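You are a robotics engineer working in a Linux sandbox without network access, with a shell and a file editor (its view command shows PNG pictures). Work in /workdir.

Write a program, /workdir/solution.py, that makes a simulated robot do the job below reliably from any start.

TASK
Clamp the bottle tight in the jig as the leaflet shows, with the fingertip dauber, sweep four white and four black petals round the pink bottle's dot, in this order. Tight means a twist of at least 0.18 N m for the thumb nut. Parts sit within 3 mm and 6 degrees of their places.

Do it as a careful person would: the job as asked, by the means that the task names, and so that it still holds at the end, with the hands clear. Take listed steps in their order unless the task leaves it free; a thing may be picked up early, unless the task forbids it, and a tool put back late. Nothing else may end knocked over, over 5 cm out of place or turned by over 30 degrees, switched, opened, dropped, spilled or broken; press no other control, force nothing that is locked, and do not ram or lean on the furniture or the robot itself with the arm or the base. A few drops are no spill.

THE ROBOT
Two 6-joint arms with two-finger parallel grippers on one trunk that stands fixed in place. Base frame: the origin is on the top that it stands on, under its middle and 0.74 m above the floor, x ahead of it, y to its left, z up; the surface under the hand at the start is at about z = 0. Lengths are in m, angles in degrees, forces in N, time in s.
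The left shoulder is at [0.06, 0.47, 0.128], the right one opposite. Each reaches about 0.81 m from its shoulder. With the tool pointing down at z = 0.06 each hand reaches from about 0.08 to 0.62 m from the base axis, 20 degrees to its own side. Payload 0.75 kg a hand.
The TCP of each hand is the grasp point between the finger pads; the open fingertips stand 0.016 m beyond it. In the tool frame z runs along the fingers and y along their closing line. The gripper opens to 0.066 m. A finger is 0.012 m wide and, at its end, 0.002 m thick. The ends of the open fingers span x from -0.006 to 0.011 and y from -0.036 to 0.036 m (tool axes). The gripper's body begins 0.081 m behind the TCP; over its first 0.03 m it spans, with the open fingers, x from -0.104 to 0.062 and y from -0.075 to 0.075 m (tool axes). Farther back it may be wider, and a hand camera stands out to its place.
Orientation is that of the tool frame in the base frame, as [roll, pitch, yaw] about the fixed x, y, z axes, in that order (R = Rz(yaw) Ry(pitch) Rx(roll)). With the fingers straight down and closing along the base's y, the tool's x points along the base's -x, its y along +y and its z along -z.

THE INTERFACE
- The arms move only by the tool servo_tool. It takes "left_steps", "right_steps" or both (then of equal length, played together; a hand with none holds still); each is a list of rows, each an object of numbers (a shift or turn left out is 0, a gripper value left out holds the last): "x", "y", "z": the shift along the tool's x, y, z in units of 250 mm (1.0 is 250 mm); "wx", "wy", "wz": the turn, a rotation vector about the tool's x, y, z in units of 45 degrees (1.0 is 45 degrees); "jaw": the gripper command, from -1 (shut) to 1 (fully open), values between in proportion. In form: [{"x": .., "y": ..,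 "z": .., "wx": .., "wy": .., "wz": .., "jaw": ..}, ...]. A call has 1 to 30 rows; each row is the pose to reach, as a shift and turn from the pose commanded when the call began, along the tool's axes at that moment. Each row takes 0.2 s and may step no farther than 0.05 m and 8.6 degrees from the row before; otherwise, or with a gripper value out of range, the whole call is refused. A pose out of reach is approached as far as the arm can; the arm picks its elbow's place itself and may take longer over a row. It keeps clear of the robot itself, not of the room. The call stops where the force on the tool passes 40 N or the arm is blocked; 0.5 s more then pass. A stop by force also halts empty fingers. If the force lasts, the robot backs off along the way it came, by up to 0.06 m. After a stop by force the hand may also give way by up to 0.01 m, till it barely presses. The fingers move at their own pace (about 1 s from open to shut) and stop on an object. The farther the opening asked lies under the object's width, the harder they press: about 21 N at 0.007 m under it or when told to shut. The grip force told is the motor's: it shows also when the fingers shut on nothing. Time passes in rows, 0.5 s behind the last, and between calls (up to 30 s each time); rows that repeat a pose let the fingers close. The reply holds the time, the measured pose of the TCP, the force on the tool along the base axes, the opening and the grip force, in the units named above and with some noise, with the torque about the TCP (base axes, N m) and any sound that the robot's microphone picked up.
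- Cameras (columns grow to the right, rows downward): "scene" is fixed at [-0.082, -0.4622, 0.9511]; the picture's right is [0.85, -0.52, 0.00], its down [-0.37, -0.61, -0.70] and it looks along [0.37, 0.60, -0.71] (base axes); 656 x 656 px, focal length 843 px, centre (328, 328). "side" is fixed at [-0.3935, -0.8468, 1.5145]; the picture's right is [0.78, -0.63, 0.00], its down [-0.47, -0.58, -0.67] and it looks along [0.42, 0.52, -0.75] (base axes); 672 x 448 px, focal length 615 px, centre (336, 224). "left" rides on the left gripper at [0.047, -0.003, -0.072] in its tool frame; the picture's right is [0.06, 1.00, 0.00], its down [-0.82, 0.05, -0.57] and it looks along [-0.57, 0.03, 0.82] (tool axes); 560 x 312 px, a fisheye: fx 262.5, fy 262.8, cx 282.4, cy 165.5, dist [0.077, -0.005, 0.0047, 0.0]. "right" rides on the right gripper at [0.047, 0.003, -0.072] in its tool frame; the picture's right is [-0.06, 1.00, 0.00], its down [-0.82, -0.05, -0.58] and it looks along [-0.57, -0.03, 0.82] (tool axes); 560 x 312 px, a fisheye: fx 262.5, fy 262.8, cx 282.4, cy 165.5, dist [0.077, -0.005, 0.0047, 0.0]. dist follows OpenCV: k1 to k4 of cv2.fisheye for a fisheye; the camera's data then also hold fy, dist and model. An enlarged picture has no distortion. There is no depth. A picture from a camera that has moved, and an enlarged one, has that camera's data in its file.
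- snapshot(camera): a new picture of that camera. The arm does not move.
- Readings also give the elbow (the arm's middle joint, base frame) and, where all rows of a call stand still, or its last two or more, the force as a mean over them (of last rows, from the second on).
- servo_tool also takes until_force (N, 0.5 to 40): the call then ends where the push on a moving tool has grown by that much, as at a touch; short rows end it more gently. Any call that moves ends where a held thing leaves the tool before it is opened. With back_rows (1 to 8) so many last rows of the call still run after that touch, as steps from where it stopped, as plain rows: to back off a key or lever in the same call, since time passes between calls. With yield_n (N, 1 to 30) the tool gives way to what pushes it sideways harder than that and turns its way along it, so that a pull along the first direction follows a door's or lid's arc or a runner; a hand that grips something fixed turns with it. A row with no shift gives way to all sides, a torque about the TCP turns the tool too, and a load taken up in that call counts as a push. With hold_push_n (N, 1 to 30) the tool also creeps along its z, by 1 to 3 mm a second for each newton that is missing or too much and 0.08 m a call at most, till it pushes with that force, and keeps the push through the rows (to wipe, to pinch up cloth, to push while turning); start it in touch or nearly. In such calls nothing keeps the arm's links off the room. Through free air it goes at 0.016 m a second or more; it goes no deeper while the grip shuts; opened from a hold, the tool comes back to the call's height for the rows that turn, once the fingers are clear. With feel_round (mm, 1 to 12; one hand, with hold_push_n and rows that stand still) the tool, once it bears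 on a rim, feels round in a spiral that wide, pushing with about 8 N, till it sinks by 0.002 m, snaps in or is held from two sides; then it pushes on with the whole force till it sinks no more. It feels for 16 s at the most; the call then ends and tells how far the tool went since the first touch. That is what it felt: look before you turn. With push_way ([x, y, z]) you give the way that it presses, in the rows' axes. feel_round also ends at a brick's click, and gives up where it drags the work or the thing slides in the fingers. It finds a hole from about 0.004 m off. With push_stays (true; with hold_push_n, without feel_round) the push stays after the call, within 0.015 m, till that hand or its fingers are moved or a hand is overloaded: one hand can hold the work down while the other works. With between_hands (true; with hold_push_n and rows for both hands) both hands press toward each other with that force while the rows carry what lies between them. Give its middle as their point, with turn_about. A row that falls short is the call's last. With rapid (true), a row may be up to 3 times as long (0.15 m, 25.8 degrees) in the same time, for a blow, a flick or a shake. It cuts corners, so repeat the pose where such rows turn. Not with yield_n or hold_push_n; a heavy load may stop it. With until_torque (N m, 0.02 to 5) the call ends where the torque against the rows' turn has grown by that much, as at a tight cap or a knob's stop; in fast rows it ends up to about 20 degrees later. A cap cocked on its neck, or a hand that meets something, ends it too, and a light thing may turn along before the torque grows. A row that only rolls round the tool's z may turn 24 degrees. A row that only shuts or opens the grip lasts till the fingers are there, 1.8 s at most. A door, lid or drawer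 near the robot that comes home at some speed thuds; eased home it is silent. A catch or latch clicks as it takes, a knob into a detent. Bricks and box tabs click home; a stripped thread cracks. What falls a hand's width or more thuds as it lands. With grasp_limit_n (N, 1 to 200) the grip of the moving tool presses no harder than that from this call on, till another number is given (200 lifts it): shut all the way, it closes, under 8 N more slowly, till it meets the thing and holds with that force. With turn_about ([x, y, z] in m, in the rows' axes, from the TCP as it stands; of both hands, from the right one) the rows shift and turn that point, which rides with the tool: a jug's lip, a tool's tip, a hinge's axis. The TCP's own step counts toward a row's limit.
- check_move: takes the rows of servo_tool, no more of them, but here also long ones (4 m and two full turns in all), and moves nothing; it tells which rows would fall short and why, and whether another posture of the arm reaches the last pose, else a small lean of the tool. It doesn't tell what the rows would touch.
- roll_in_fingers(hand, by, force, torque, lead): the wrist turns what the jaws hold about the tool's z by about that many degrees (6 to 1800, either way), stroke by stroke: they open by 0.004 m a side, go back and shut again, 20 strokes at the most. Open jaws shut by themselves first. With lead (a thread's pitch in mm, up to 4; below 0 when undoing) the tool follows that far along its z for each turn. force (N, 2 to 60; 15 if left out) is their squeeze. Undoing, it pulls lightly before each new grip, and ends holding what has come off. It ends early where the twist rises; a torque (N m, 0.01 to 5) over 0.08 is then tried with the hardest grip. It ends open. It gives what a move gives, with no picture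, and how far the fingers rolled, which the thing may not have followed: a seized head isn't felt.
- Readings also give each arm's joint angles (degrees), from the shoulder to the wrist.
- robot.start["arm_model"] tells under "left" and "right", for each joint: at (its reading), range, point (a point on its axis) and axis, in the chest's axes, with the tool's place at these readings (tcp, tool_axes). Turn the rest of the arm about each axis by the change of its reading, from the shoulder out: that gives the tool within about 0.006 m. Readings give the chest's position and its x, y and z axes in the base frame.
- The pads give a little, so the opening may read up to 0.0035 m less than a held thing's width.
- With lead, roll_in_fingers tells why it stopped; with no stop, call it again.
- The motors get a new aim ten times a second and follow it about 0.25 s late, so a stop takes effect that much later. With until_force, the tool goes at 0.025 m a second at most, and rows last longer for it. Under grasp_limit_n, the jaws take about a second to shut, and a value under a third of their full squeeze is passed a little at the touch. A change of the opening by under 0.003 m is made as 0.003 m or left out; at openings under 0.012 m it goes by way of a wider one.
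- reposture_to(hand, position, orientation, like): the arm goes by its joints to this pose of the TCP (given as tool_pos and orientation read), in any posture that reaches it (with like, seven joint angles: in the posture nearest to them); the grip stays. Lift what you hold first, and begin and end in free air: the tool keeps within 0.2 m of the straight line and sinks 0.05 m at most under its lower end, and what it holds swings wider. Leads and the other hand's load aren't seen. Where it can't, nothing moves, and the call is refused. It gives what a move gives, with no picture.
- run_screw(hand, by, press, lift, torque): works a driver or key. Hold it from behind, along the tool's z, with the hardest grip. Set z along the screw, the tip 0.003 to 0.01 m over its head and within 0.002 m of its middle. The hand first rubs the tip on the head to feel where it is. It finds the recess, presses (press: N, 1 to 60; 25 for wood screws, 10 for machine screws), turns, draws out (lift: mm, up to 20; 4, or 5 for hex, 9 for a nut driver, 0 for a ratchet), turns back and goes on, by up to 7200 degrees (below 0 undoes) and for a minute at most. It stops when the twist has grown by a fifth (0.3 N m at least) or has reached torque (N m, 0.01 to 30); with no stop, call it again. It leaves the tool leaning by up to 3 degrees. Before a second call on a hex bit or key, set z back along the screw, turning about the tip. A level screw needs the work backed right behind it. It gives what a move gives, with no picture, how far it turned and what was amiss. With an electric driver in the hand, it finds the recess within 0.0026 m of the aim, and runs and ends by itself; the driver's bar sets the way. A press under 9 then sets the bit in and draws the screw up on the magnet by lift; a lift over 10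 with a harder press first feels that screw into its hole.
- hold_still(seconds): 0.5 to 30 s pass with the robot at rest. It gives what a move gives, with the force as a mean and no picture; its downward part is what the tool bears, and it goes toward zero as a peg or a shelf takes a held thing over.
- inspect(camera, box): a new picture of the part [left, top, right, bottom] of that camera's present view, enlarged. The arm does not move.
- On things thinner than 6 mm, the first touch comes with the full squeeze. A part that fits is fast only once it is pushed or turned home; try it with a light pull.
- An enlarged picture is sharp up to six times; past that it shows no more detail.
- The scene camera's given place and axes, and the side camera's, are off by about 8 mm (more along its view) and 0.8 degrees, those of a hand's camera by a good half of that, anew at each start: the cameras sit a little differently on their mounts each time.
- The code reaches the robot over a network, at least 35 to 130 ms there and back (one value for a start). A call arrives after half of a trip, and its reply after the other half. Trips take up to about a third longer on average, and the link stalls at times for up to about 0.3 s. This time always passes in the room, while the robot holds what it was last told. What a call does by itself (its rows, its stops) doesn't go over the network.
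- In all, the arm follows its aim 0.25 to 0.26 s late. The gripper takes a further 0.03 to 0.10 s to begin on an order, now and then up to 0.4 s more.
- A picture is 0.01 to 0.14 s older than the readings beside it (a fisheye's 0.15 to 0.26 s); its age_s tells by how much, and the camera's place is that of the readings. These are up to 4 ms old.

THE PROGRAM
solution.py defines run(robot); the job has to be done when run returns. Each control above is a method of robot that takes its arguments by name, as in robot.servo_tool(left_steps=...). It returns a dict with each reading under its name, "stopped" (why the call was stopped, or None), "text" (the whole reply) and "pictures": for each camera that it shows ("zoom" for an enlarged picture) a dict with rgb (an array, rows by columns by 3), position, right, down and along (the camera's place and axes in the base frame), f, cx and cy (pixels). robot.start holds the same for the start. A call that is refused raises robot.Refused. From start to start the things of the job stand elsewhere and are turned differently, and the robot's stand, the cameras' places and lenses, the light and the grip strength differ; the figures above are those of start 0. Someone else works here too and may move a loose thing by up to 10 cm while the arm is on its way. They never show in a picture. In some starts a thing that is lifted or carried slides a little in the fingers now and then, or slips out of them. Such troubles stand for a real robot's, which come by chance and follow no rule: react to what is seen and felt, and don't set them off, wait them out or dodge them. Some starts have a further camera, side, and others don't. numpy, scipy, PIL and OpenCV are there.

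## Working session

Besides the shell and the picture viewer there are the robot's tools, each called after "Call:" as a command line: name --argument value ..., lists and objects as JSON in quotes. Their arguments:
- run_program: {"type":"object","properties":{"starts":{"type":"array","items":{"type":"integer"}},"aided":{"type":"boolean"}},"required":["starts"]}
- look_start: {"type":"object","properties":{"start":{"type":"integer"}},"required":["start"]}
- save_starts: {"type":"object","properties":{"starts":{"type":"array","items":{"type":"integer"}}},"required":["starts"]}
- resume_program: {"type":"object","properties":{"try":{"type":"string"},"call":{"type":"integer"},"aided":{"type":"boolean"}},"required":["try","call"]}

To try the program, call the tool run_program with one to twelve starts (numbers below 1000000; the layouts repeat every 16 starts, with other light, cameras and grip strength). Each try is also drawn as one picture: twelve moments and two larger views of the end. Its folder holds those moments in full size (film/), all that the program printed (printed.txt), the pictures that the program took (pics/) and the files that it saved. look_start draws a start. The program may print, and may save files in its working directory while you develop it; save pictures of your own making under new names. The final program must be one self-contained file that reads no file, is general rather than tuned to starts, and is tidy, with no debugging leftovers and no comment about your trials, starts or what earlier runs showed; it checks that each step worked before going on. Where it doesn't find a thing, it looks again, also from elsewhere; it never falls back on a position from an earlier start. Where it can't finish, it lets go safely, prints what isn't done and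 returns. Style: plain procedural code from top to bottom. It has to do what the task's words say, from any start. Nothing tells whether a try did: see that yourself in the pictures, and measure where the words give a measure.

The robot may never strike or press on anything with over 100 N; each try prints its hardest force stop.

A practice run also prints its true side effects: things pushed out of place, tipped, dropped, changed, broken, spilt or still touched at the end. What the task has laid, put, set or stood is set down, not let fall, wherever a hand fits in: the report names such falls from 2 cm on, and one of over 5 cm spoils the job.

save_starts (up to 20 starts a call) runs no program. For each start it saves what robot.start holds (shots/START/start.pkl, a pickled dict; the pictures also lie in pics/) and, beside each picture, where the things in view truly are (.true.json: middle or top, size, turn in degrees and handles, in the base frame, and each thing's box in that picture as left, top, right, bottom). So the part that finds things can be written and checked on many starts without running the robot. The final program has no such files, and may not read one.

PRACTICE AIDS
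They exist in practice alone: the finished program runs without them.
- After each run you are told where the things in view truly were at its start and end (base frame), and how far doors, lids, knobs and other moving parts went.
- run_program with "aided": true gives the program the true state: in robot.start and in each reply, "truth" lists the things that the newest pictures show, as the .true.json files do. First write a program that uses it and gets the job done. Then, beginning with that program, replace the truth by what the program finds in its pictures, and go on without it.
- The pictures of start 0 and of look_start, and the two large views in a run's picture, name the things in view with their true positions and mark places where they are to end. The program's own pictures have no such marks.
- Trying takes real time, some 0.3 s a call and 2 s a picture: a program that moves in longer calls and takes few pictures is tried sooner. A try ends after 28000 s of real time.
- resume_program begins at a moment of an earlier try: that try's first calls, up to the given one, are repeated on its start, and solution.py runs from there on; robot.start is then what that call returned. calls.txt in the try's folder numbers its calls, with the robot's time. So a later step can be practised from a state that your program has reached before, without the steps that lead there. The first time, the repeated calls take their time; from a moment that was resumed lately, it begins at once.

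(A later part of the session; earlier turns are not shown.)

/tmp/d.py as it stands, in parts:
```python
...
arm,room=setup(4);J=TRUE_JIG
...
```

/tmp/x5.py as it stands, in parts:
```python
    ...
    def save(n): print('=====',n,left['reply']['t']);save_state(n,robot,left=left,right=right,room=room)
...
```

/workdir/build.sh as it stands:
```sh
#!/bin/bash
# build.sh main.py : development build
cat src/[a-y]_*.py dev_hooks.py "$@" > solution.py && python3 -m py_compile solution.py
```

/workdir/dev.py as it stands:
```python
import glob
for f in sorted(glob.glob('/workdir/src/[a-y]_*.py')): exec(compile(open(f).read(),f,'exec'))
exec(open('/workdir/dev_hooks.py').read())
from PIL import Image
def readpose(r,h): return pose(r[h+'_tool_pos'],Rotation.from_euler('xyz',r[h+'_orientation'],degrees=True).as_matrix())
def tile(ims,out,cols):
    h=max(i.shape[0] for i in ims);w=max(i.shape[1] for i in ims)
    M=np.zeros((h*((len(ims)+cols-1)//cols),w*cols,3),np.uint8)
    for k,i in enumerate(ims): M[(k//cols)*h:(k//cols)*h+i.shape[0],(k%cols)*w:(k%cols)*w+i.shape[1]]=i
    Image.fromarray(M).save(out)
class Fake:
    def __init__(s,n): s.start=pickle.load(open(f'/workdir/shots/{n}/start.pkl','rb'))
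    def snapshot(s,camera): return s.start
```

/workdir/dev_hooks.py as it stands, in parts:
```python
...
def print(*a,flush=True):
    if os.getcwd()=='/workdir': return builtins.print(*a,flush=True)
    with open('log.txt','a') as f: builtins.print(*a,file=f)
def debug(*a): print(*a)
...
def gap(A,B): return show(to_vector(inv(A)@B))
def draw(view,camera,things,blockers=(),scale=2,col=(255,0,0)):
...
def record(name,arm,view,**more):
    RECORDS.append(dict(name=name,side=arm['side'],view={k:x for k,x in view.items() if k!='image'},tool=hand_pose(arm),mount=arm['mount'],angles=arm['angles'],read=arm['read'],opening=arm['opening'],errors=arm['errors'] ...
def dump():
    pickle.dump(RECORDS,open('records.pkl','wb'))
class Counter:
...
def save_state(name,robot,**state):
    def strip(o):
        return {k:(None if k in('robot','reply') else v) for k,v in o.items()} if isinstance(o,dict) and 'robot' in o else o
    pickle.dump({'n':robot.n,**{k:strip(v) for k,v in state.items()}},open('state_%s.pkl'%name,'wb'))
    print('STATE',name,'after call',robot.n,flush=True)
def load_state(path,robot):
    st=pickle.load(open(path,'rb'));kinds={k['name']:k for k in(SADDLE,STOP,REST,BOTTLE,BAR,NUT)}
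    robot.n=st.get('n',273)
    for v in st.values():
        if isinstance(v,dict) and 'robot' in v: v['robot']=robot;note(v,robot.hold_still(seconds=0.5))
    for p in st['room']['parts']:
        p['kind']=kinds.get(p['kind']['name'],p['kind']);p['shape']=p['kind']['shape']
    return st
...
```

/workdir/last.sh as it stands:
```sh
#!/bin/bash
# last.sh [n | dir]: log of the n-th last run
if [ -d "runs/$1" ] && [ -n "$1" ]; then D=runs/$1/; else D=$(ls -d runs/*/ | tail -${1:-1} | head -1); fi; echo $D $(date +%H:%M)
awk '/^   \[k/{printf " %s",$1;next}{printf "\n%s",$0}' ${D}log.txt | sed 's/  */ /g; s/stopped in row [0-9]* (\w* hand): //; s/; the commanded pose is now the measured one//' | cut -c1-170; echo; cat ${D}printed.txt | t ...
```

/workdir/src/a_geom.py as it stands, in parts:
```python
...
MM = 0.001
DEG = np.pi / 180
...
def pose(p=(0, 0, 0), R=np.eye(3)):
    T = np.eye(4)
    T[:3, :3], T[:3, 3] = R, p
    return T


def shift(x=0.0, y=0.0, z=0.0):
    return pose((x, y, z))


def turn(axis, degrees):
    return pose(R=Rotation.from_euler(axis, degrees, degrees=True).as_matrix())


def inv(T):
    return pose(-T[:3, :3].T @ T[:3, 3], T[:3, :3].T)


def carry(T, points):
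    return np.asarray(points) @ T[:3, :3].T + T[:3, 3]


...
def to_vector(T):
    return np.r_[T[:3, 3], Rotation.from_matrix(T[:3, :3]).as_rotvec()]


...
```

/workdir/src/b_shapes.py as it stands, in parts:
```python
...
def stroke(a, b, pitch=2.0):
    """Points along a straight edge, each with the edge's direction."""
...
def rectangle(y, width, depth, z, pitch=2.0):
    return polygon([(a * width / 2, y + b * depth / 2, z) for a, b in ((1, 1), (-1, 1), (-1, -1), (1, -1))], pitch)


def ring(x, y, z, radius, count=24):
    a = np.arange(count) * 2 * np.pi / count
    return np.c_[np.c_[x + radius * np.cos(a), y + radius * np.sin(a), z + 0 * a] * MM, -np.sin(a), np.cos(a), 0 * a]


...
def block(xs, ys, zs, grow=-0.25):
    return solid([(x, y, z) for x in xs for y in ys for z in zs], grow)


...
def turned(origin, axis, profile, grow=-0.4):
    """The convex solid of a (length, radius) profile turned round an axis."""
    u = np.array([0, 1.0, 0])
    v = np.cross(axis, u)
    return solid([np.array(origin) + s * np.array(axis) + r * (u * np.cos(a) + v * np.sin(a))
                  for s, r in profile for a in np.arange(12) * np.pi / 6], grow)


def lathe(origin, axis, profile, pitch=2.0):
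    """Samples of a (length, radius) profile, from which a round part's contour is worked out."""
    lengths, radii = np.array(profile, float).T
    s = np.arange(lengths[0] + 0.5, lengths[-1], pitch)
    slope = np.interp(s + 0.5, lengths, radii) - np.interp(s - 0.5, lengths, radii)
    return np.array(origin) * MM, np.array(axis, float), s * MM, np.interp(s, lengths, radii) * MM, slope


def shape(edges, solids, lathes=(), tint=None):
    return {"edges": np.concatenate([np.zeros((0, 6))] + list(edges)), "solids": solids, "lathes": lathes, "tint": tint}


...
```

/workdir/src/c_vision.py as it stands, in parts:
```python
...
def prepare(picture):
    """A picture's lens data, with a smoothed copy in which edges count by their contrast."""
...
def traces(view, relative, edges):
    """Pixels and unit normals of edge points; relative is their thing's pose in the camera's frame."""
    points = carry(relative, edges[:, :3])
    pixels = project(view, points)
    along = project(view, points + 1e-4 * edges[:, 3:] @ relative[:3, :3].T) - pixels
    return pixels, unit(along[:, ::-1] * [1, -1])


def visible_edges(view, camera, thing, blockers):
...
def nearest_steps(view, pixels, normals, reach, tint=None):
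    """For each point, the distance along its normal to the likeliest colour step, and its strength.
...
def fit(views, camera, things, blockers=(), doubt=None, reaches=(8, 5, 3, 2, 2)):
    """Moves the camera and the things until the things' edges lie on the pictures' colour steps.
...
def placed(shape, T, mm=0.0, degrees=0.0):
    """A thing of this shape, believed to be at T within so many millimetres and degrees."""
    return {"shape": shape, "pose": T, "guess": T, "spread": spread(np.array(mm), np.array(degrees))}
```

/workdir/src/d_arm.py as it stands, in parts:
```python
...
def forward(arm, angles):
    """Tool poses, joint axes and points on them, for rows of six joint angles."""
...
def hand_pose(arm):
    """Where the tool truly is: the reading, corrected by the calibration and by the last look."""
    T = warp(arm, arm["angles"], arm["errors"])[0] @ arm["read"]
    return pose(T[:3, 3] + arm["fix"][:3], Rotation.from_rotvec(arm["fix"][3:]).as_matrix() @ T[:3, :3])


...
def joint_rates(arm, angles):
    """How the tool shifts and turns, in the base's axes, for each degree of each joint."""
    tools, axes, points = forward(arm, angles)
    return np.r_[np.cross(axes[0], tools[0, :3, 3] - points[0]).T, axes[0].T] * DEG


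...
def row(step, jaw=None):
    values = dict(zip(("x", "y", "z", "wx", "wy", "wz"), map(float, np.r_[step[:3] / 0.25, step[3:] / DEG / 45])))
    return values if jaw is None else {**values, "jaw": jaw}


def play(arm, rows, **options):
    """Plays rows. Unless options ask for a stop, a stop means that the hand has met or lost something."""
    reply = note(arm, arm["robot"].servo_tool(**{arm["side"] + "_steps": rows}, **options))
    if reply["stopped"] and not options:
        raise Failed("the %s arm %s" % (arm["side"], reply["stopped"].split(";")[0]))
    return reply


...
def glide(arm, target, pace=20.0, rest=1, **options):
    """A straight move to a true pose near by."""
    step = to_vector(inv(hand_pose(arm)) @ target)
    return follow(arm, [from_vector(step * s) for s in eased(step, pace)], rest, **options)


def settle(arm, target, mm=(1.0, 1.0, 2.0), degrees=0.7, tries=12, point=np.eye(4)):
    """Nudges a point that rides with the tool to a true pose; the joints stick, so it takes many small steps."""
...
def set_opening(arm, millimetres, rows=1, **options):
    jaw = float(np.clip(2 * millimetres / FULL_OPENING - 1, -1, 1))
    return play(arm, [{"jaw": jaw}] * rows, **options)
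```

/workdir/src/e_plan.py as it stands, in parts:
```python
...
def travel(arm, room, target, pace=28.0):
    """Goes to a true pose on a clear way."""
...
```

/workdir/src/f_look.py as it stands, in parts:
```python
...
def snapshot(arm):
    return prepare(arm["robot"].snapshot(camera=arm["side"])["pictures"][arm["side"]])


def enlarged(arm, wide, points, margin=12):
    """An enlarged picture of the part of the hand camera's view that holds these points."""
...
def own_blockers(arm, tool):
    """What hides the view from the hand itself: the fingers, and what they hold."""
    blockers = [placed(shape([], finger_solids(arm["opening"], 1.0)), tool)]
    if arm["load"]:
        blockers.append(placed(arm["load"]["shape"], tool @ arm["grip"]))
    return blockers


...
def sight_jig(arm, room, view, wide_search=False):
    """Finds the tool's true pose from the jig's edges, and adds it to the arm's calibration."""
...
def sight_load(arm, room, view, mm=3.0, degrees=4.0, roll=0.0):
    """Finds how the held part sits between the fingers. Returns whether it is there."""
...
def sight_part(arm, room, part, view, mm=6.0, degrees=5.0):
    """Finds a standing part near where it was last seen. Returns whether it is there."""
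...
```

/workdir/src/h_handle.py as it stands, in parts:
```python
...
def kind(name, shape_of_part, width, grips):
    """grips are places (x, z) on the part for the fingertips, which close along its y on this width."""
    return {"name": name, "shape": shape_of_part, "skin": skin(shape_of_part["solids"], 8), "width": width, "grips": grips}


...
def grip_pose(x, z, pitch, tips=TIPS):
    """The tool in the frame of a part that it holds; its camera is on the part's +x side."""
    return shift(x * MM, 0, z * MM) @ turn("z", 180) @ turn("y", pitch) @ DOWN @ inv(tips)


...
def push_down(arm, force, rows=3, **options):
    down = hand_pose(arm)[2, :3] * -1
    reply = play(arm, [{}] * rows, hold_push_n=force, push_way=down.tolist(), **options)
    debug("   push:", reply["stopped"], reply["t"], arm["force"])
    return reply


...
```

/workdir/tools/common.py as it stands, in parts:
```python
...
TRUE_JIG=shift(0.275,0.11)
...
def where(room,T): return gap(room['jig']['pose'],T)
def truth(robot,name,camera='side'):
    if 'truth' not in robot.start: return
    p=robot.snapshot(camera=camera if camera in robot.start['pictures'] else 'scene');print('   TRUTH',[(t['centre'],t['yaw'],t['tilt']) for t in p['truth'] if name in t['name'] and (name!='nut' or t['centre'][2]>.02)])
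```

View /tmp/m.png

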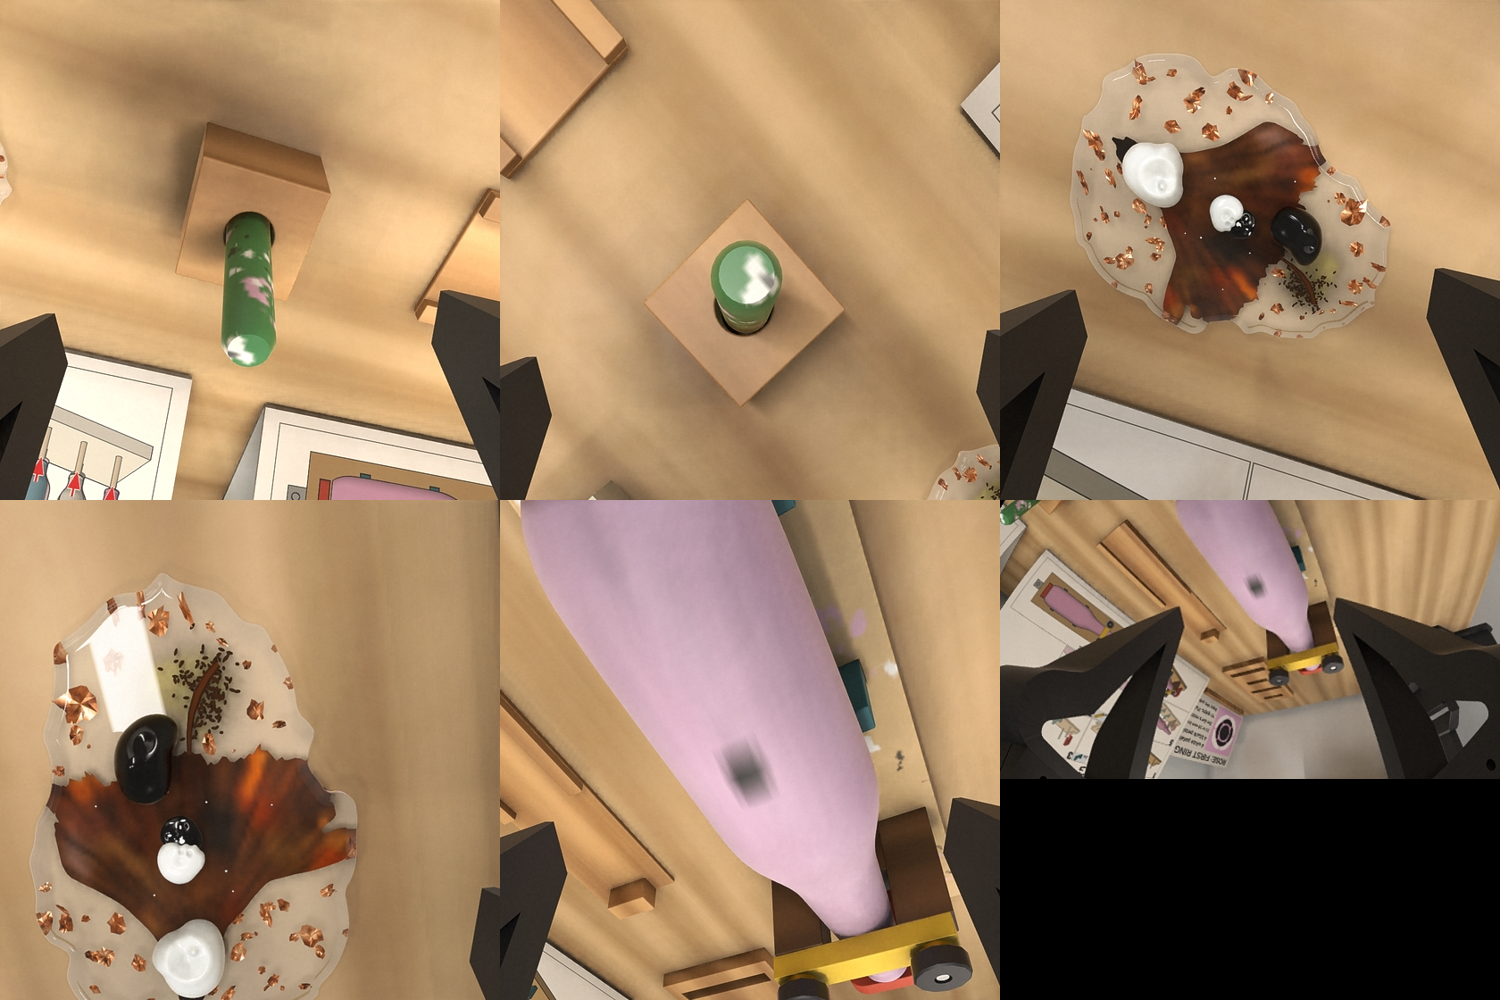

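```bash
cd /workdir; cat >> src/b_shapes.py <<'EOF'


def dauber_shape():
    """The dauber stands on its tip."""
    profile = ((0, 1), (1, 3.9), (3, 6.2), (5.5, 7.6), (8, 8), (89, 8), (92, 6))
    return shape([], [turned((0, 0, 0), (0, 0, 1), profile)], [lathe((0, 0, 0), (0, 0, 1), profile, 1.0)])


def holder_shape():
    uprights = [stroke((x, y, 0), (x, y, 34)) for x in (22.5, -22.5) for y in (22.5, -22.5)]
    return shape([rectangle(0, 45, 45, 34), rectangle(0, 45, 45, 0), ring(0, 0, 34, 9.1)] + uprights,
                 [block((-22.5, 22.5), (-22.5, 22.5), (0, 34))])
EOF
cat > src/j_paint.py <<'EOF'

# ---------------------------------------------------------------- the dauber

DAUBER = kind("dauber", dauber_shape(), 16, ((0, 38),))
DAUBER_GRIP = grip_pose(0, 38, -28)


def facing(arm, point):
    """The upright dauber's pose with its tip at a point, turned so that the hand leans toward the arm's foot."""
    return pose(point) @ turn("z", np.arctan2(*(arm["foot"] - point)[1::-1]) / DEG)


def take_dauber(arm, room, dauber, holder):
    set_opening(arm, 34, 4)
    dauber["pose"] = facing(arm, dauber["pose"][:3, 3])
    travel(arm, room, dauber["pose"] @ shift(0.04, 0, 0.03) @ DAUBER_GRIP)
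    for way, mm in (((0.015, 0, 0.005), 6), ((0, 0, 0), 2)):
        view = snapshot(arm)
        sight_part(arm, room, holder, view, mm, 3)
        dauber["pose"] = facing(arm, carry(holder["pose"], [0, 0, 0.004]))
        sight_part(arm, room, dauber, view, 1, 0)
        glide(arm, dauber["pose"] @ shift(*way) @ DAUBER_GRIP, 10)
    settle(arm, dauber["pose"] @ DAUBER_GRIP, (1, 1, 1.5), 1.0)
    arm["grip"] = inv(hand_pose(arm)) @ dauber["pose"]
    set_opening(arm, 0, 3)
    debug("closed", arm["opening"])
    arm["load"] = dauber
    glide(arm, shift(z=0.05) @ hand_pose(arm), 6)
EOF
cat > /tmp/x8.py <<'EOF'
def run(robot):
    robot=Counter(robot)
    st=load_state('/workdir/runs/023_start0/state_paint.pkl',robot);arm,room=st['right'],st['room'];J=room['jig']['pose'];F=J@inv(TRUE_JIG)
    try:
        dauber={**placed(DAUBER['shape'],F@shift(.432,-.125,.004)),'kind':DAUBER};holder={**placed(holder_shape(),F@shift(.432,-.125)),'kind':kind('block',holder_shape(),45,())}
        room['parts']+=[dauber,holder]
        take_dauber(arm,room,dauber,holder);truth(robot,'dauber')
        v=snapshot(arm);record('w',arm,v);record('z',arm,enlarged(arm,v,carry(hand_pose(arm)@arm['grip'],[[0,0,-.01],[0,0,.05]]),0))
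        sight_load(arm,room,v)
        save_state('held',robot,right=arm,room=room)
        W=carry(F,[.4372,-.3039,.03])
        travel(arm,room,facing(arm,W)@inv(arm['grip']))
        settle(arm,facing(arm,W-[0,0,.008]),(1,1,1),1,point=arm['grip'])
        v=snapshot(arm);record('z',arm,enlarged(arm,v,carry(hand_pose(arm)@arm['grip'],[[0,0,-.03],[0,0,.03]]),0))
        for k in range(4):
            push_down(arm,2,4);print(where(room,hand_pose(arm)@arm['grip'])+[275,110,0,0,0,0]);truth(robot,'dauber')
        v=snapshot(arm);record('z',arm,enlarged(arm,v,carry(hand_pose(arm)@arm['grip'],[[0,0,-.02],[0,0,.03]]),0))
        glide(arm,shift(z=.03)@hand_pose(arm),8)
        v=snapshot(arm);record('z',arm,enlarged(arm,v,carry(hand_pose(arm)@arm['grip'],[[0,0,-.04],[0,0,.02]]),0))
        sight_load(arm,room,v)
        D=carry(F,[.275,.056,.1088])
        travel(arm,room,facing(arm,D+[0,0,.03])@inv(arm['grip']))
        v=snapshot(arm);sight_jig(arm,room,v);record('z',arm,enlarged(arm,v,np.array([D+.03,D-.03]),0))
        save_state('dot',robot,right=arm,room=room)
        def at(a,r=.016):
            x,y=r*np.cos(a*DEG),r*np.sin(a*DEG);return D+[.0438*np.sin(x/.0358),y,.0438*(np.cos(x/.0358)-1)]
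        settle(arm,facing(arm,at(-45)+[0,0,.004]),(1,1,1),1,point=arm['grip'])
        def tip(): return (hand_pose(arm)@arm['grip'])[:3,3]
        push_down(arm,2,4);print((tip()-D)/MM)
        for a in range(-35,50,10):
            T=hand_pose(arm);step=T[:3,:3].T@((at(a)-tip())*[1,1,0])
            r=play(arm,[row(np.r_[step,0,0,0])],hold_push_n=2,push_way=(-T[2,:3]).tolist())
            print(a,r['t'],(tip()-at(a))/MM,arm['force'])
        glide(arm,shift(z=.03)@hand_pose(arm),8)
        v=snapshot(arm);sight_load(arm,room,v);record('z',arm,enlarged(arm,v,np.array([D+.03,D-.03]),0))
    except Failed as e: print('FAILED',e)
    finally: dump()
EOF
cat > zs.py <<'EOF'
import sys,pickle,numpy as np,cv2,glob
d=sys.argv[1] if len(sys.argv)>1 else sorted(glob.glob('runs/*'))[-1]
size=int(sys.argv[2]) if len(sys.argv)>2 else 420
R=[r for r in pickle.load(open(d+'/records.pkl','rb')) if r['name']=='z']
c=min(len(R),1300//size);M=np.zeros((size*((len(R)+c-1)//c),size*c,3),np.uint8)
for k,r in enumerate(R): M[k//c*size:k//c*size+size,k%c*size:k%c*size+size]=cv2.resize(r['view']['rgb'],(size,size),interpolation=cv2.INTER_AREA)
cv2.imwrite('/tmp/m.png',M[...,::-1])
EOF
./build.sh tools/common.py /tmp/x8.py
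```

```text
(no output)
```

Call:
resume_program --try "023_start0" --call 612 --aided true

```text
start 0: the program ran to its end; ended at 1058 s after 66 calls; force stops 0; side effects: none; picture: runs/025_start0/film.png
truly, at the start (base frame, m): bottle saddle middle [0.499, 0.213, 0.023], turned 6.0 degrees; end stop middle [0.43, 0.485, 0.043], turned -90.0 degrees; bottle saddle middle [0.304, 0.399, 0.023], turned 152.0 degrees; end stop middle [0.43, 0.385, 0.043], turned -90.0 degrees; neck rest middle [0.177, 0.31, 0.037], turned -140.0 degrees; clamp bar middle [0.203, 0.471, 0.007], turned 158.0 degrees; pink bottle middle [0.43, 0.1, 0.04], turned 0.0 degrees; thumb nut middle [0.361, 0.246, 0.009], turned -58.0 degrees; thumb nut middle [0.463, 0.581, 0.009], turned -14.0 degrees; fingertip dauber middle [0.432, -0.125, 0.05], turned -90.0 degrees; drying rack middle [0.28, -0.285, 0.014], turned -90.0 degrees; resin palette middle [0.445, -0.273, 0.008], turned 82.0 degrees; drying rack leaflet middle [0.624, -0.335, 0.133], turned -90.0 degrees
truly, at the end (base frame, m): bottle saddle middle [0.275, 0.005, 0.029], turned 90.0 degrees; end stop middle [0.275, -0.045, 0.045], turned -90.0 degrees; bottle saddle middle [0.275, 0.095, 0.029], turned 90.0 degrees; end stop middle [0.275, 0.264, 0.045], turned -90.0 degrees; neck rest middle [0.274, 0.2, 0.055], turned -91.0 degrees; clamp bar middle [0.276, 0.2, 0.099], turned 90.0 degrees; pink bottle middle [0.275, 0.112, 0.073], turned 0.0 degrees; thumb nut middle [0.239, 0.2, 0.115], turned -119.0 degrees; thumb nut middle [0.311, 0.2, 0.115], turned 12.0 degrees; fingertip dauber middle [0.289, 0.065, 0.175], turned -67.0 degrees; jig leaflet middle [0.629, 0.128, 0.133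], turned -89.0 degrees; drying rack middle [0.28, -0.285, 0.014], turned -90.0 degrees; resin palette middle [0.445, -0.273, 0.008], turned 82.0 degrees
```

```bash
cd /workdir; ./last.sh; python3 zs.py
```

```text
runs/025_start0/ 20:40

block match 0.96 of 183 [-2.38 0.34 -1.97 -0.36 -0.06 -0.21] [k001]
dauber match 1.00 of 123 [-0.89 0.55 -0.63 -0.69 -0.46 0. ] [k002]
block match 0.97 of 136 [-0.15 -0.17 0.26 -0.15 -0.07 0.32] [k003]
dauber match 0.99 of 124 [-1.51 0.12 0.03 -1.01 -0.76 -0. ] [k004]
closed 14.8
 TRUTH [([0.432, -0.131, 0.086], -90.0, 2)]
load match 0.94 of 131 [-2.1 -0.06 -0.16 -0.17 3.72 -0. ] [k005]
STATE held after call 629
way with 1 vias; gaps [ 6.86 20. 20. ]
 push: None 1024.9 [2.07 0.56 3.1 ]
[ 438.09 -303.71 19.1 0.46 -0.17 -156.46]
 TRUTH [([0.438, -0.304, 0.067], -109.0, 0)]
 push: None 1026.4 [ 1.16 -0.1 3.59]
[ 437.95 -302.93 15.47 0.45 -0.13 -156.42]
 TRUTH [([0.438, -0.303, 0.063], -109.0, 0)]
 push: None 1027.8 [ 0.75 -0.01 3.92]
[ 438.13 -302.68 13.04 0.57 -0.08 -156.38]
 TRUTH [([0.438, -0.303, 0.061], -109.0, 1)]
 push: None 1029.3 [-2.34 -1.55 5.39]
[ 438.09 -302.53 12.83 0.57 -0.07 -156.37]
 TRUTH [([0.438, -0.303, 0.061], -109.0, 1)]
load match 0.93 of 133 [ 0.74 -0.21 0.23 -0.09 -0.3 0. ] [k006]
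jig match 0.88 of 42 [0.17 0.14 0. 0.02 0.07 0.11]
STATE dot after call 653
 push: None 1048.5 [2.72 5.53 1.05]
[14.04 -7.97 1.12]
-35 1049.2 [-2.45 0.51 1.58] [3.4 7.9 2.3]
-25 1050.0 [-1.37 -2.91 2.03] [-3.9 -8.5 -3.2]
-15 1050.8 [0.16 0.58 3.56] [ -5.9 -10.5 -3.1]
-5 1051.6 [0.73 0.05 3.41] [ -5.1 -11.2 -2.5]
5 1052.4 [ 1.49 -0.73 2.58] [ -4.7 -10.6 -3.6]
15 1053.1 [-0.5 0.39 1.92] [ -4.1 -10.9 -3.2]
25 1053.9 [ 1.23 -0.41 -0.18] [ -4.9 -12.4 -2.6]
35 1054.7 [ 0.29 0.55 -0.93] [ -4.7 -11.5 -3.1]
45 1055.5 [ 2.37 -0.8 -1.81] [ -4.9 -12.5 -2.3]
load match 0.95 of 131 [-1.36 0.44 -0.17 0.35 0.92 0. ] [k007]
```

View /tmp/m.png

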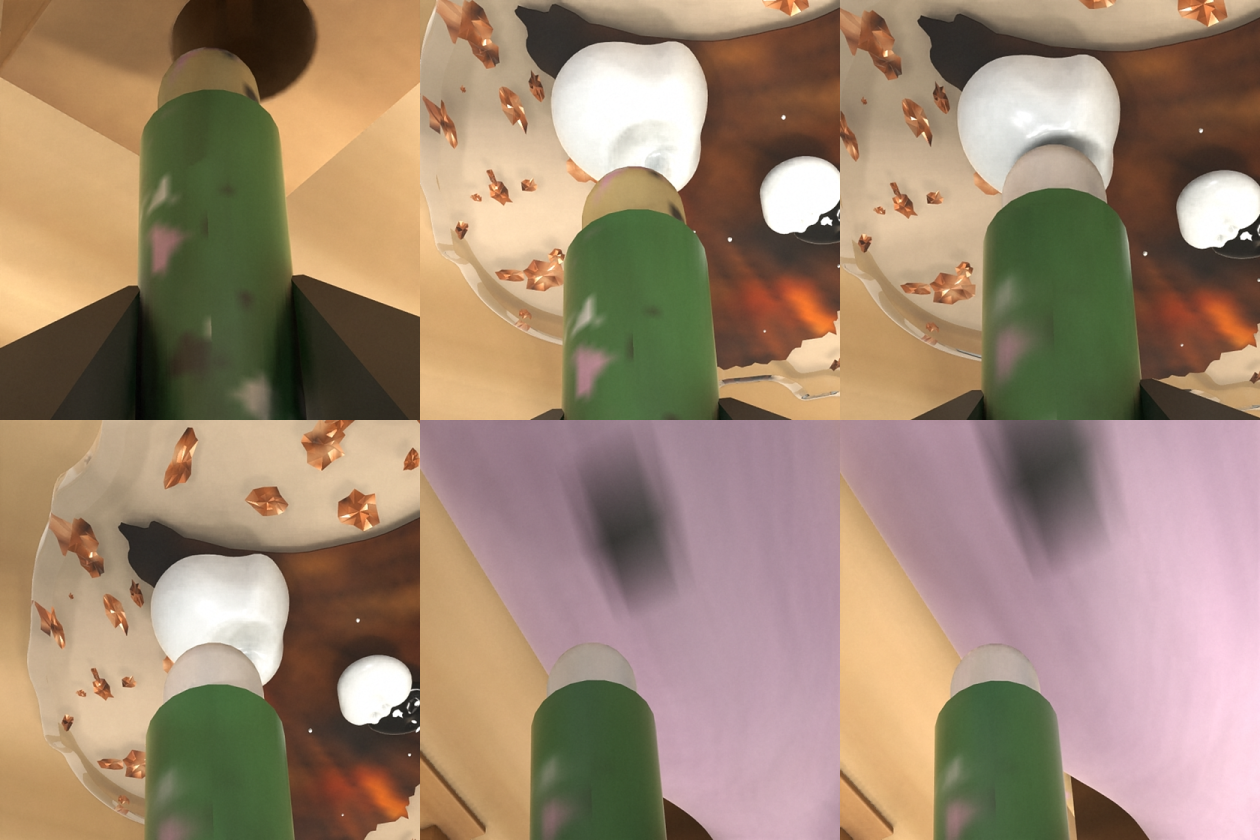

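```bash
cd /workdir; cat > /tmp/t.py <<'EOF'
exec(open('/workdir/dev.py').read())
R=[r for r in pickle.load(open('runs/025_start0/records.pkl','rb')) if r['name']=='z']
st=pickle.load(open('runs/025_start0/state_held.pkl','rb'));G=st['right']['grip']
def mk(r,h,R0=8.0):
    foam=[(r-r*np.cos(a),r*np.sin(a)) for a in np.linspace(0.05,np.pi/2,12)]+[(h+.1,r)]
    body=((h,R0),(89,R0),(92,6))
    return shape([ring(0,0,h,R0,48)],[turned((0,0,0),(0,0,1),body,-.2),turned((0,0,0),(0,0,1),foam)],[lathe((0,0,0),(0,0,1),foam,.5),lathe((0,0,0),(0,0,1),body,1.0)])
rec=R[4];v=prepare(rec['view']);res=[]
fing=own_blockers(dict(opening=14.8,load=None),np.eye(4))
for r in(6,6.5,7):
  for h in(7.2,8,9,10,11,12):
    t=placed(mk(r,h),G,(3,1,3),(2,4,0));fit([v],rec['mount'],[t],fing,reaches=(16,10,6,4,2,2))
    e=visible_edges(v,rec['mount'],t,fing);px,n=traces(v,inv(rec['mount'])@t['pose'],e);o,s=nearest_steps(v,px,n,6)
    res.append((np.abs(o).mean(),r,h,t));print(r,h,'%.2f'%np.abs(o).mean(),gap(G,t['pose']))
b=min(res,key=lambda x:x[0]);print(b[:3],v['f']);Image.fromarray(draw(v,rec['mount'],[b[3]],fing,1)).save('/tmp/m.png')
EOF
python3 /tmp/t.py
```

```text
6 7.2 1.11 [ 0.86 -0.08 -0.25  0.26  1.3  -0.  ]
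6 8 1.14 [ 0.76 -0.1  -0.4   0.23  1.55 -0.  ]
6 9 0.95 [ 0.81 -0.11 -0.37  0.19  1.39  0.  ]
6 10 0.94 [ 1.01 -0.12 -0.16  0.17  0.92 -0.  ]
6 11 0.59 [ 1.13 -0.12  3.44  0.21  0.75 -0.  ]
6 12 0.68 [ 1.09 -0.11  2.45  0.23  0.89  0.  ]
6.5 7.2 1.03 [ 0.72 -0.08  0.17  0.28  1.69 -0.  ]
6.5 8 1.18 [ 0.67 -0.07  0.15  0.29  1.76 -0.  ]
6.5 9 1.10 [ 0.54 -0.06 -0.    0.31  2.02  0.  ]
6.5 10 1.11 [ 0.73 -0.07  0.29  0.3   1.65 -0.  ]
6.5 11 0.65 [ 1.27 -0.14  3.42  0.14  0.23 -0.  ]
6.5 12 0.84 [ 1.16 -0.12  2.46  0.19  0.67 -0.  ]
7 7.2 1.35 [ 0.73 -0.08  0.56  0.26  1.64  0.  ]
7 8 1.14 [ 0.76 -0.09  0.59  0.25  1.58  0.  ]
7 9 1.17 [ 0.72 -0.08  0.99  0.27  1.71 -0.  ]
7 10 1.18 [ 0.66 -0.07  1.11  0.29  1.8   0.  ]
7 11 0.86 [ 1.06 -0.11  3.43  0.23  0.97  0.  ]
7 12 0.74 [ 1.21 -0.12  2.44  0.18  0.46 -0.  ]
(np.float64(0.5873349087403192), 6, 11) 1113.7
```

```bash
cd /workdir; python3 - <<'EOF'
p='src/b_shapes.py';s=open(p).read()
a=s.index('    profile = ((0, 1), (1, 3.9)');b=s.index('def holder_shape')
s=s[:a]+'''    foam = [(6 - 6 * np.cos(a), 6 * np.sin(a)) for a in np.linspace(0.05, np.pi / 2, 8)] + [(12, 6)]
    profiles = (foam, ((12, 8), (89, 8), (92, 6)))
    return shape([ring(0, 0, 12, 8, 36)], [turned((0, 0, 0), (0, 0, 1), profile, -0.25) for profile in profiles],
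                 [lathe((0, 0, 0), (0, 0, 1), profile, 1.0) for profile in profiles])


'''+s[b:];open(p,'w').write(s)
EOF
cat > /tmp/x8.py <<'EOF'
def run(robot):
    robot=Counter(robot)
    st=load_state('/workdir/runs/023_start0/state_paint.pkl',robot);arm,room=st['right'],st['room'];J=room['jig']['pose'];F=J@inv(TRUE_JIG)
    try:
        dauber={**placed(DAUBER['shape'],F@shift(.432,-.125,.004)),'kind':DAUBER};holder={**placed(holder_shape(),F@shift(.432,-.125)),'kind':kind('block',holder_shape(),45,())}
        room['parts']+=[dauber,holder]
        take_dauber(arm,room,dauber,holder);sight_load(arm,room,snapshot(arm))
        def tip(): return (hand_pose(arm)@arm['grip'])[:3,3]
        def touch(f):
            for k in range(6):
                z=tip()[2];push_down(arm,f,4)
                if z-tip()[2]<.4*MM and k: break
        D=carry(F,[.275,.056,.1088])
        def at(a,r=.016):
            x,y=r*np.cos(a*DEG),r*np.sin(a*DEG);return D+[.0418*np.sin(x/.0358),y,.0418*(np.cos(x/.0358)-1)]
        for blob,a0,f,rad in(((.4372,-.3039),-45,2,.016),((.4372,-.3039),135,3,.016),((.4386,-.2526),45,2,.013)):
            W=carry(F,[*blob,.03])
            travel(arm,room,facing(arm,W)@inv(arm['grip']))
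            settle(arm,facing(arm,W-[0,0,.012]),(1,1,1),1,point=arm['grip'])
            touch(2);print('dip',tip()/MM);truth(robot,'dauber')
            glide(arm,shift(z=.03)@hand_pose(arm),8)
            travel(arm,room,facing(arm,D+[0,0,.03])@inv(arm['grip']))
            v=snapshot(arm);sight_jig(arm,room,v);sight_load(arm,room,v)
            settle(arm,facing(arm,at(a0,rad)+[0,0,.003]),(1,1,1),1,point=arm['grip'])
            touch(f);print((tip()-at(a0,rad))/MM);truth(robot,'dauber')
            for a in range(a0+10,a0+95,10):
                T=hand_pose(arm);step=T[:3,:3].T@((at(a,rad)-tip())*[1,1,0])
                r=play(arm,[row(np.r_[step,0,0,0])],hold_push_n=f,push_way=(-T[2,:3]).tolist())
                print(a,r['t'],(tip()-at(a,rad))/MM,arm['force'])
            truth(robot,'dauber')
            glide(arm,shift(z=.03)@hand_pose(arm),8)
            glide(arm,facing(arm,D+[.012,.03,.025])@inv(arm['grip']),8)
            v=snapshot(arm);sight_load(arm,room,v);record('z',arm,enlarged(arm,v,np.array([D+.03,D-.03]),0))
    except Failed as e: print('FAILED',e)
    finally: dump()
EOF
./build.sh tools/common.py /tmp/x8.py
```

```text
(no output)
```

Call:
resume_program --try "023_start0" --call 612 --aided true

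```text
start 0: the program ran to its end; ended at 1153 s after 134 calls; force stops 0; side effects: none; picture: runs/026_start0/film.png
truly, at the start (base frame, m): bottle saddle middle [0.499, 0.213, 0.023], turned 6.0 degrees; end stop middle [0.43, 0.485, 0.043], turned -90.0 degrees; bottle saddle middle [0.304, 0.399, 0.023], turned 152.0 degrees; end stop middle [0.43, 0.385, 0.043], turned -90.0 degrees; neck rest middle [0.177, 0.31, 0.037], turned -140.0 degrees; clamp bar middle [0.203, 0.471, 0.007], turned 158.0 degrees; pink bottle middle [0.43, 0.1, 0.04], turned 0.0 degrees; thumb nut middle [0.361, 0.246, 0.009], turned -58.0 degrees; thumb nut middle [0.463, 0.581, 0.009], turned -14.0 degrees; fingertip dauber middle [0.432, -0.125, 0.05], turned -90.0 degrees; drying rack middle [0.28, -0.285, 0.014], turned -90.0 degrees; resin palette middle [0.445, -0.273, 0.008], turned 82.0 degrees; drying rack leaflet middle [0.624, -0.335, 0.133], turned -90.0 degrees
truly, at the end (base frame, m): bottle saddle middle [0.275, 0.005, 0.029], turned 90.0 degrees; end stop middle [0.275, -0.045, 0.045], turned -90.0 degrees; bottle saddle middle [0.275, 0.095, 0.029], turned 90.0 degrees; end stop middle [0.275, 0.264, 0.045], turned -90.0 degrees; neck rest middle [0.274, 0.2, 0.055], turned -91.0 degrees; clamp bar middle [0.276, 0.2, 0.099], turned 90.0 degrees; pink bottle middle [0.275, 0.112, 0.073], turned 0.0 degrees; thumb nut middle [0.239, 0.2, 0.115], turned -119.0 degrees; thumb nut middle [0.311, 0.2, 0.115], turned 12.0 degrees; fingertip dauber middle [0.289, 0.074, 0.193], turned -22.0 degrees; jig leaflet middle [0.629, 0.128, 0.133], turned -89.0 degrees; drying rack middle [0.28, -0.285, 0.014], turned -90.0 degrees; resin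 palette middle [0.445, -0.274, 0.008], turned 83.0 degrees
```

```bash
cd /workdir; ./last.sh | grep -v "push:"; python3 zs.py
```

```text
runs/026_start0/ 20:45

block match 0.96 of 183 [-2.38 0.34 -1.97 -0.36 -0.06 -0.21] [k001]
dauber match 1.00 of 123 [-0.9 0.55 -0.64 -0.69 -0.46 0. ] [k002]
block match 0.96 of 134 [-0.2 -0.06 0.26 -0.1 -0.04 0.41] [k003]
dauber match 0.99 of 124 [-1.52 0.17 0.04 -1. -0.76 0. ] [k004]
closed 14.8
load match 0.97 of 137 [-3.57 -0.67 0.54 -0.04 4.53 -0. ] [k005]
way with 1 vias; gaps [ 6.75 20. 20. ]
dip [ 444.52 -300.91 13.23]
 TRUTH [([0.438, -0.303, 0.061], -110.0, 0)]
jig match 0.86 of 43 [ 0.33 0.22 0.03 -0.04 0.12 0.02]
load match 0.96 of 138 [-0.28 -0. -0.13 -0. 0.49 0. ] [k006]
[ 1.73 2.57 -1.48]
 TRUTH [([0.289, 0.045, 0.151], -68.0, 1)]
-35 1045.2 [-0.24 0.44 -0.77] [4.8 8.7 8. ]
-25 1045.9 [-1.89 -2.26 -0.17] [-2.9 -8.2 -2.1]
-15 1046.7 [-1.5 -1.17 -0.56] [ -4.2 -10.3 -2.1]
-5 1047.6 [ 0.69 0.45 -1.18] [ -5.9 -11. -1.3]
5 1048.4 [ 1.34 -1.2 -1.47] [ -4.7 -11.8 -1. ]
15 1049.2 [ 3.42 -0.08 -2.67] [ -5. -11.6 -1.8]
25 1050.0 [ 3.88 -0.56 -2.9 ] [ -3.3 -12.3 -1. ]
35 1050.7 [ 5.36 -2.33 -3.19] [ -2.8 -12.1 -1.3]
45 1051.5 [ 5.27 -1.06 -2.67] [ -1.2 -12.3 -0.8]
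 TRUTH [([0.292, 0.064, 0.15], -69.0, 1)]
load match 0.96 of 137 [ 1.19 0.43 0.12 0.61 -1.77 -0. ] [k007]
dip [ 445.36 -299.64 13.06]
 TRUTH [([0.438, -0.303, 0.061], -110.0, 1)]
jig match 0.79 of 43 [ 0.05 0.29 -0.12 -0.1 0.01 0.01]
load match 0.96 of 137 [ 0.17 -0.11 0.11 -0.17 -0.19 -0. ] [k008]
[ 0.17 2.62 -1.48]
 TRUTH [([0.262, 0.068, 0.151], -65.0, 3)]
145 1084.5 [ 1.55 2.83 -0.65] [ 3.8 11.7 9. ]
155 1085.3 [ 0.24 -1.47 -1.44] [ 4. 10.7 9.1]
165 1086.0 [ 0.48 -0.51 -1.42] [4.2 9.4 8.5]
175 1086.8 [-0.29 -0.47 -2.09] [4.4 9.5 7.9]
185 1087.6 [-1.01 -0.02 -2.87] [ 3.2 10.2 7.8]
195 1088.4 [-2.59 -0.07 -4.4 ] [ 3.9 10.8 6.8]
205 1089.2 [-4.03 0.82 -5.57] [ 3.3 10.8 6. ]
215 1090.0 [-5.72 1.13 -7.06] [ 2.6 10.8 4.9]
225 1090.7 [-7.51 1.7 -8.48] [-0.3 10. 7.4]
 TRUTH [([0.254, 0.042, 0.145], -58.0, 32)]
load match 0.47 of 167 [ 2.39 0.95 0.21 0.13 10.6 0. ] [k009]
dip [ 444.55 -247.33 -3.9 ]
 TRUTH [([0.436, -0.252, 0.045], -96.0, 38)]
way with 1 vias; gaps [17.53 20. 20. ]
jig match 0.78 of 45 [ 0.03 0.24 -0.1 -0.13 -0.01 -0.08]
load match 0.28 of 181 [ 5.41 -0.16 -0.46 -0.68 12.22 -0. ] [k010]
[ 0.81 4.99 -16.62]
 TRUTH [([0.284, 0.064, 0.136], -58.0, 47)]
55 1141.3 [ 1.91 0.28 -22.46] [4.9 8.6 5.7]
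65 1142.1 [ 3.8 -1.4 -23.1] [5.2 9.8 5.5]
75 1142.9 [ 5.58 -2.23 -23.3 ] [5.9 7.7 3.4]
85 1143.8 [ 7.78 -2.29 -23.68] [7.8 9.7 5. ]
95 1144.5 [ 3.85 0.26 -24.23] [8. 8.4 1.9]
105 1145.3 [-21.98 7.34 -27.41] [ 5.8 12.6 3.3]
115 1146.1 [-18.08 5.5 -28.16] [ 2.3 13.4 4.2]
125 1146.9 [ 6.55 -6.59 -33.16] [ 4.3 11. 2.5]
135 1147.6 [ 7.6 -4.88 -32.86] [-0.9 -3.8 -1.8]
 TRUTH [([0.269, 0.053, 0.117], -23.0, 88)]
load match 0.58 of 161 [ 1.65 -0.47 1.04 -0.06 8.76 0. ] [k011]
```

View /tmp/m.png

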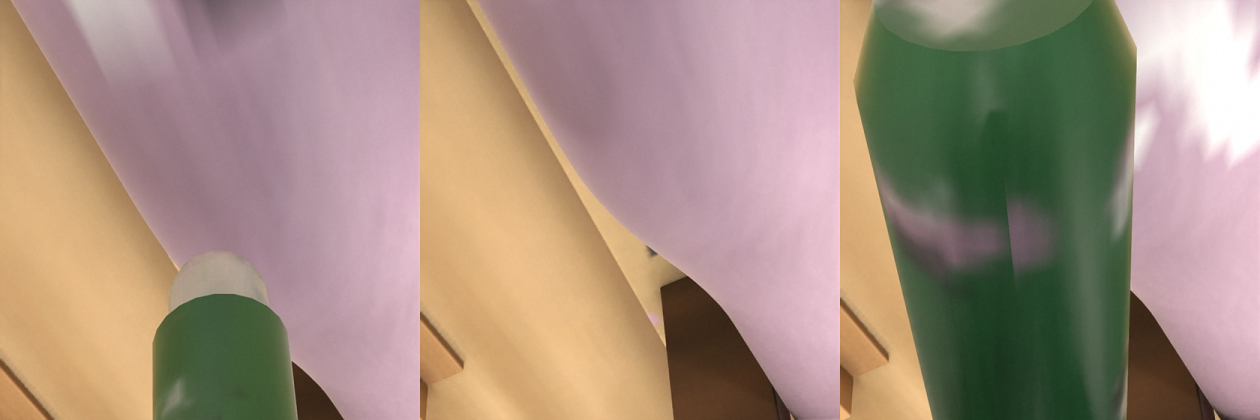

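```bash
cd /workdir; cat > /tmp/x9.py <<'EOF'
def run(robot):
    robot=Counter(robot)
    st=load_state('/workdir/runs/023_start0/state_paint.pkl',robot);arm,room=st['right'],st['room'];J=room['jig']['pose'];F=J@inv(TRUE_JIG)
    dauber={**placed(DAUBER['shape'],F@shift(.432,-.125,.004)),'kind':DAUBER};holder={**placed(holder_shape(),F@shift(.432,-.125)),'kind':kind('block',holder_shape(),45,())}
    room['parts']+=[dauber,holder]
    take_dauber(arm,room,dauber,holder);sight_load(arm,room,snapshot(arm))
    D=carry(F,[.275,.056,.1088])
    travel(arm,room,facing(arm,D+[0,0,.035])@inv(arm['grip']))
    play(arm,[{'x':.004}]);r=play(arm,[{'z':.01}],until_force=0.5);print(r['stopped'])
    C0=arm['read'].copy();C=C0.copy();L=[]
    def go(T,tag,n=1):
        nonlocal C
        r=play(arm,[row(to_vector(inv(C)@T))]*n);C=T
        L.append(dict(tag=tag,C=C,read=arm['read'],q=arm['angles'],f=r['right_force'],fm=r.get('right_mean force'),m=r['right_moment'],t=r['t']))
    for lap in range(2):
        for a in range(0,360,10): go(shift(.016*np.cos(a*DEG),.016*np.sin(a*DEG))@C0,'circle')
    go(C0,'home')
    for z in list(range(0,14,2))+list(range(14,-14,-2))+list(range(-14,1,2)): go(shift(z=z*MM)@C0,'z')
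    for k in range(5): go(C0,'dwell',8)
    for ax in 'xy':
        for z in list(range(0,4))+list(range(4,-4,-1))+list(range(-4,1)): go(C0@shift(z=-.19)@turn(ax,z*.8)@shift(z=.19),'r'+ax)
    for k in range(3): go(C0,'dwell',8)
    pickle.dump((L,{k:v for k,v in arm.items() if k not in('robot','reply')}),open('data.pkl','wb'))
EOF
./build.sh tools/common.py /tmp/x9.py
```

```text
(no output)
```

Call:
resume_program --try "023_start0" --call 612 --aided true

```text
start 0: the program ran to its end; ended at 1141 s after 163 calls; force stops 0; side effects: none; picture: runs/027_start0/film.png
truly, at the start (base frame, m): bottle saddle middle [0.499, 0.213, 0.023], turned 6.0 degrees; end stop middle [0.43, 0.485, 0.043], turned -90.0 degrees; bottle saddle middle [0.304, 0.399, 0.023], turned 152.0 degrees; end stop middle [0.43, 0.385, 0.043], turned -90.0 degrees; neck rest middle [0.177, 0.31, 0.037], turned -140.0 degrees; clamp bar middle [0.203, 0.471, 0.007], turned 158.0 degrees; pink bottle middle [0.43, 0.1, 0.04], turned 0.0 degrees; thumb nut middle [0.361, 0.246, 0.009], turned -58.0 degrees; thumb nut middle [0.463, 0.581, 0.009], turned -14.0 degrees; fingertip dauber middle [0.432, -0.125, 0.05], turned -90.0 degrees; drying rack middle [0.28, -0.285, 0.014], turned -90.0 degrees; resin palette middle [0.445, -0.273, 0.008], turned 82.0 degrees; drying rack leaflet middle [0.624, -0.335, 0.133], turned -90.0 degrees
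truly, at the end (base frame, m): bottle saddle middle [0.275, 0.005, 0.029], turned 90.0 degrees; end stop middle [0.275, -0.045, 0.045], turned -90.0 degrees; bottle saddle middle [0.275, 0.095, 0.029], turned 90.0 degrees; end stop middle [0.275, 0.264, 0.045], turned -90.0 degrees; neck rest middle [0.274, 0.2, 0.055], turned -91.0 degrees; clamp bar middle [0.276, 0.2, 0.099], turned 90.0 degrees; pink bottle middle [0.275, 0.112, 0.073], turned 0.0 degrees; thumb nut middle [0.239, 0.2, 0.115], turned -119.0 degrees; thumb nut middle [0.311, 0.2, 0.115], turned 12.0 degrees; fingertip dauber middle [0.276, 0.053, 0.2], turned -67.0 degrees; jig leaflet middle [0.629, 0.128, 0.133], turned -89.0 degrees; drying rack middle [0.28, -0.285, 0.014], turned -90.0 degrees; resin palette middle [0.445, -0.273, 0.008], turned 82.0 degrees
```

```bash
cd /workdir; cat > /tmp/t.py <<'EOF'
exec(open('/workdir/dev.py').read())
L,arm=pickle.load(open('runs/027_start0/data.pkl','rb'))
def ik(T,q):
    q=q.copy()
    for _ in range(6):
        t=forward(arm,q)[0][0];q=q+np.linalg.solve(joint_rates(arm,q),np.r_[T[:3,3]-t[:3,3],to_vector(T@inv(t))[3:]])
    return q
for l in L:
    l['qr']=ik(l['read'],l['q']);l['qc']=ik(l['C'],l['q']);l['tau']=joint_rates(arm,l['qr']).T@np.r_[l['f'],l['m']]/DEG
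pickle.dump((L,arm),open('/tmp/d.pkl','wb'))
W,H=1300,150;im=np.full((H*5,W,3),255,np.uint8)
for j in range(5):
    qc=np.array([l['qc'][j] for l in L]);qr=np.array([l['qr'][j] for l in L]);tau=np.array([l['tau'][j] for l in L]);e=qc-qr
    k=np.polyfit(e,tau,1);print(j,'e range',e.min().round(2),e.max().round(2),'tau/deg',k,'res',np.std(tau-np.polyval(k,e)).round(3),'tau',tau.min().round(2),tau.max().round(2))
    m=qc.mean();sc=.45*H/max(np.abs(qc-m).max(),np.abs(qr-m).max())
    for y,c in((qc-m,(255,0,0)),(qr-m,(0,0,255)),(e,(0,160,0))):
        cv2.polylines(im,[np.c_[np.arange(len(y))*W/len(y),H*(j+.5)-y*sc].astype(np.int32)],False,c,1,cv2.LINE_AA)
    cv2.putText(im,'j%d +-%.1f'%(j+1,.45*H/sc),(5,H*j+14),0,.5,(0,0,0))
Image.fromarray(im).save('/tmp/m.png')
EOF
python3 /tmp/t.py; ./last.sh | tail -3
```

```text
0 e range -0.15 0.3 tau/deg [-0.03  0.  ] res 0.341 tau -0.67 1.15
1 e range -1.6 0.51 tau/deg [1.21 0.88] res 1.028 tau -2.04 2.71
2 e range -0.86 1.25 tau/deg [-5.45  1.62] res 1.668 tau -4.66 4.33
3 e range -0.19 0.71 tau/deg [-0.12  0.02] res 0.106 tau -0.25 0.31
4 e range -0.75 0.45 tau/deg [3.85 0.67] res 1.761 tau -3.37 2.89
way with 0 vias; gaps [ 5.72 20. ]
the force on the tool changed by as much as was asked; the commanded pose now lies on the row's line, as far along as the tool got
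```

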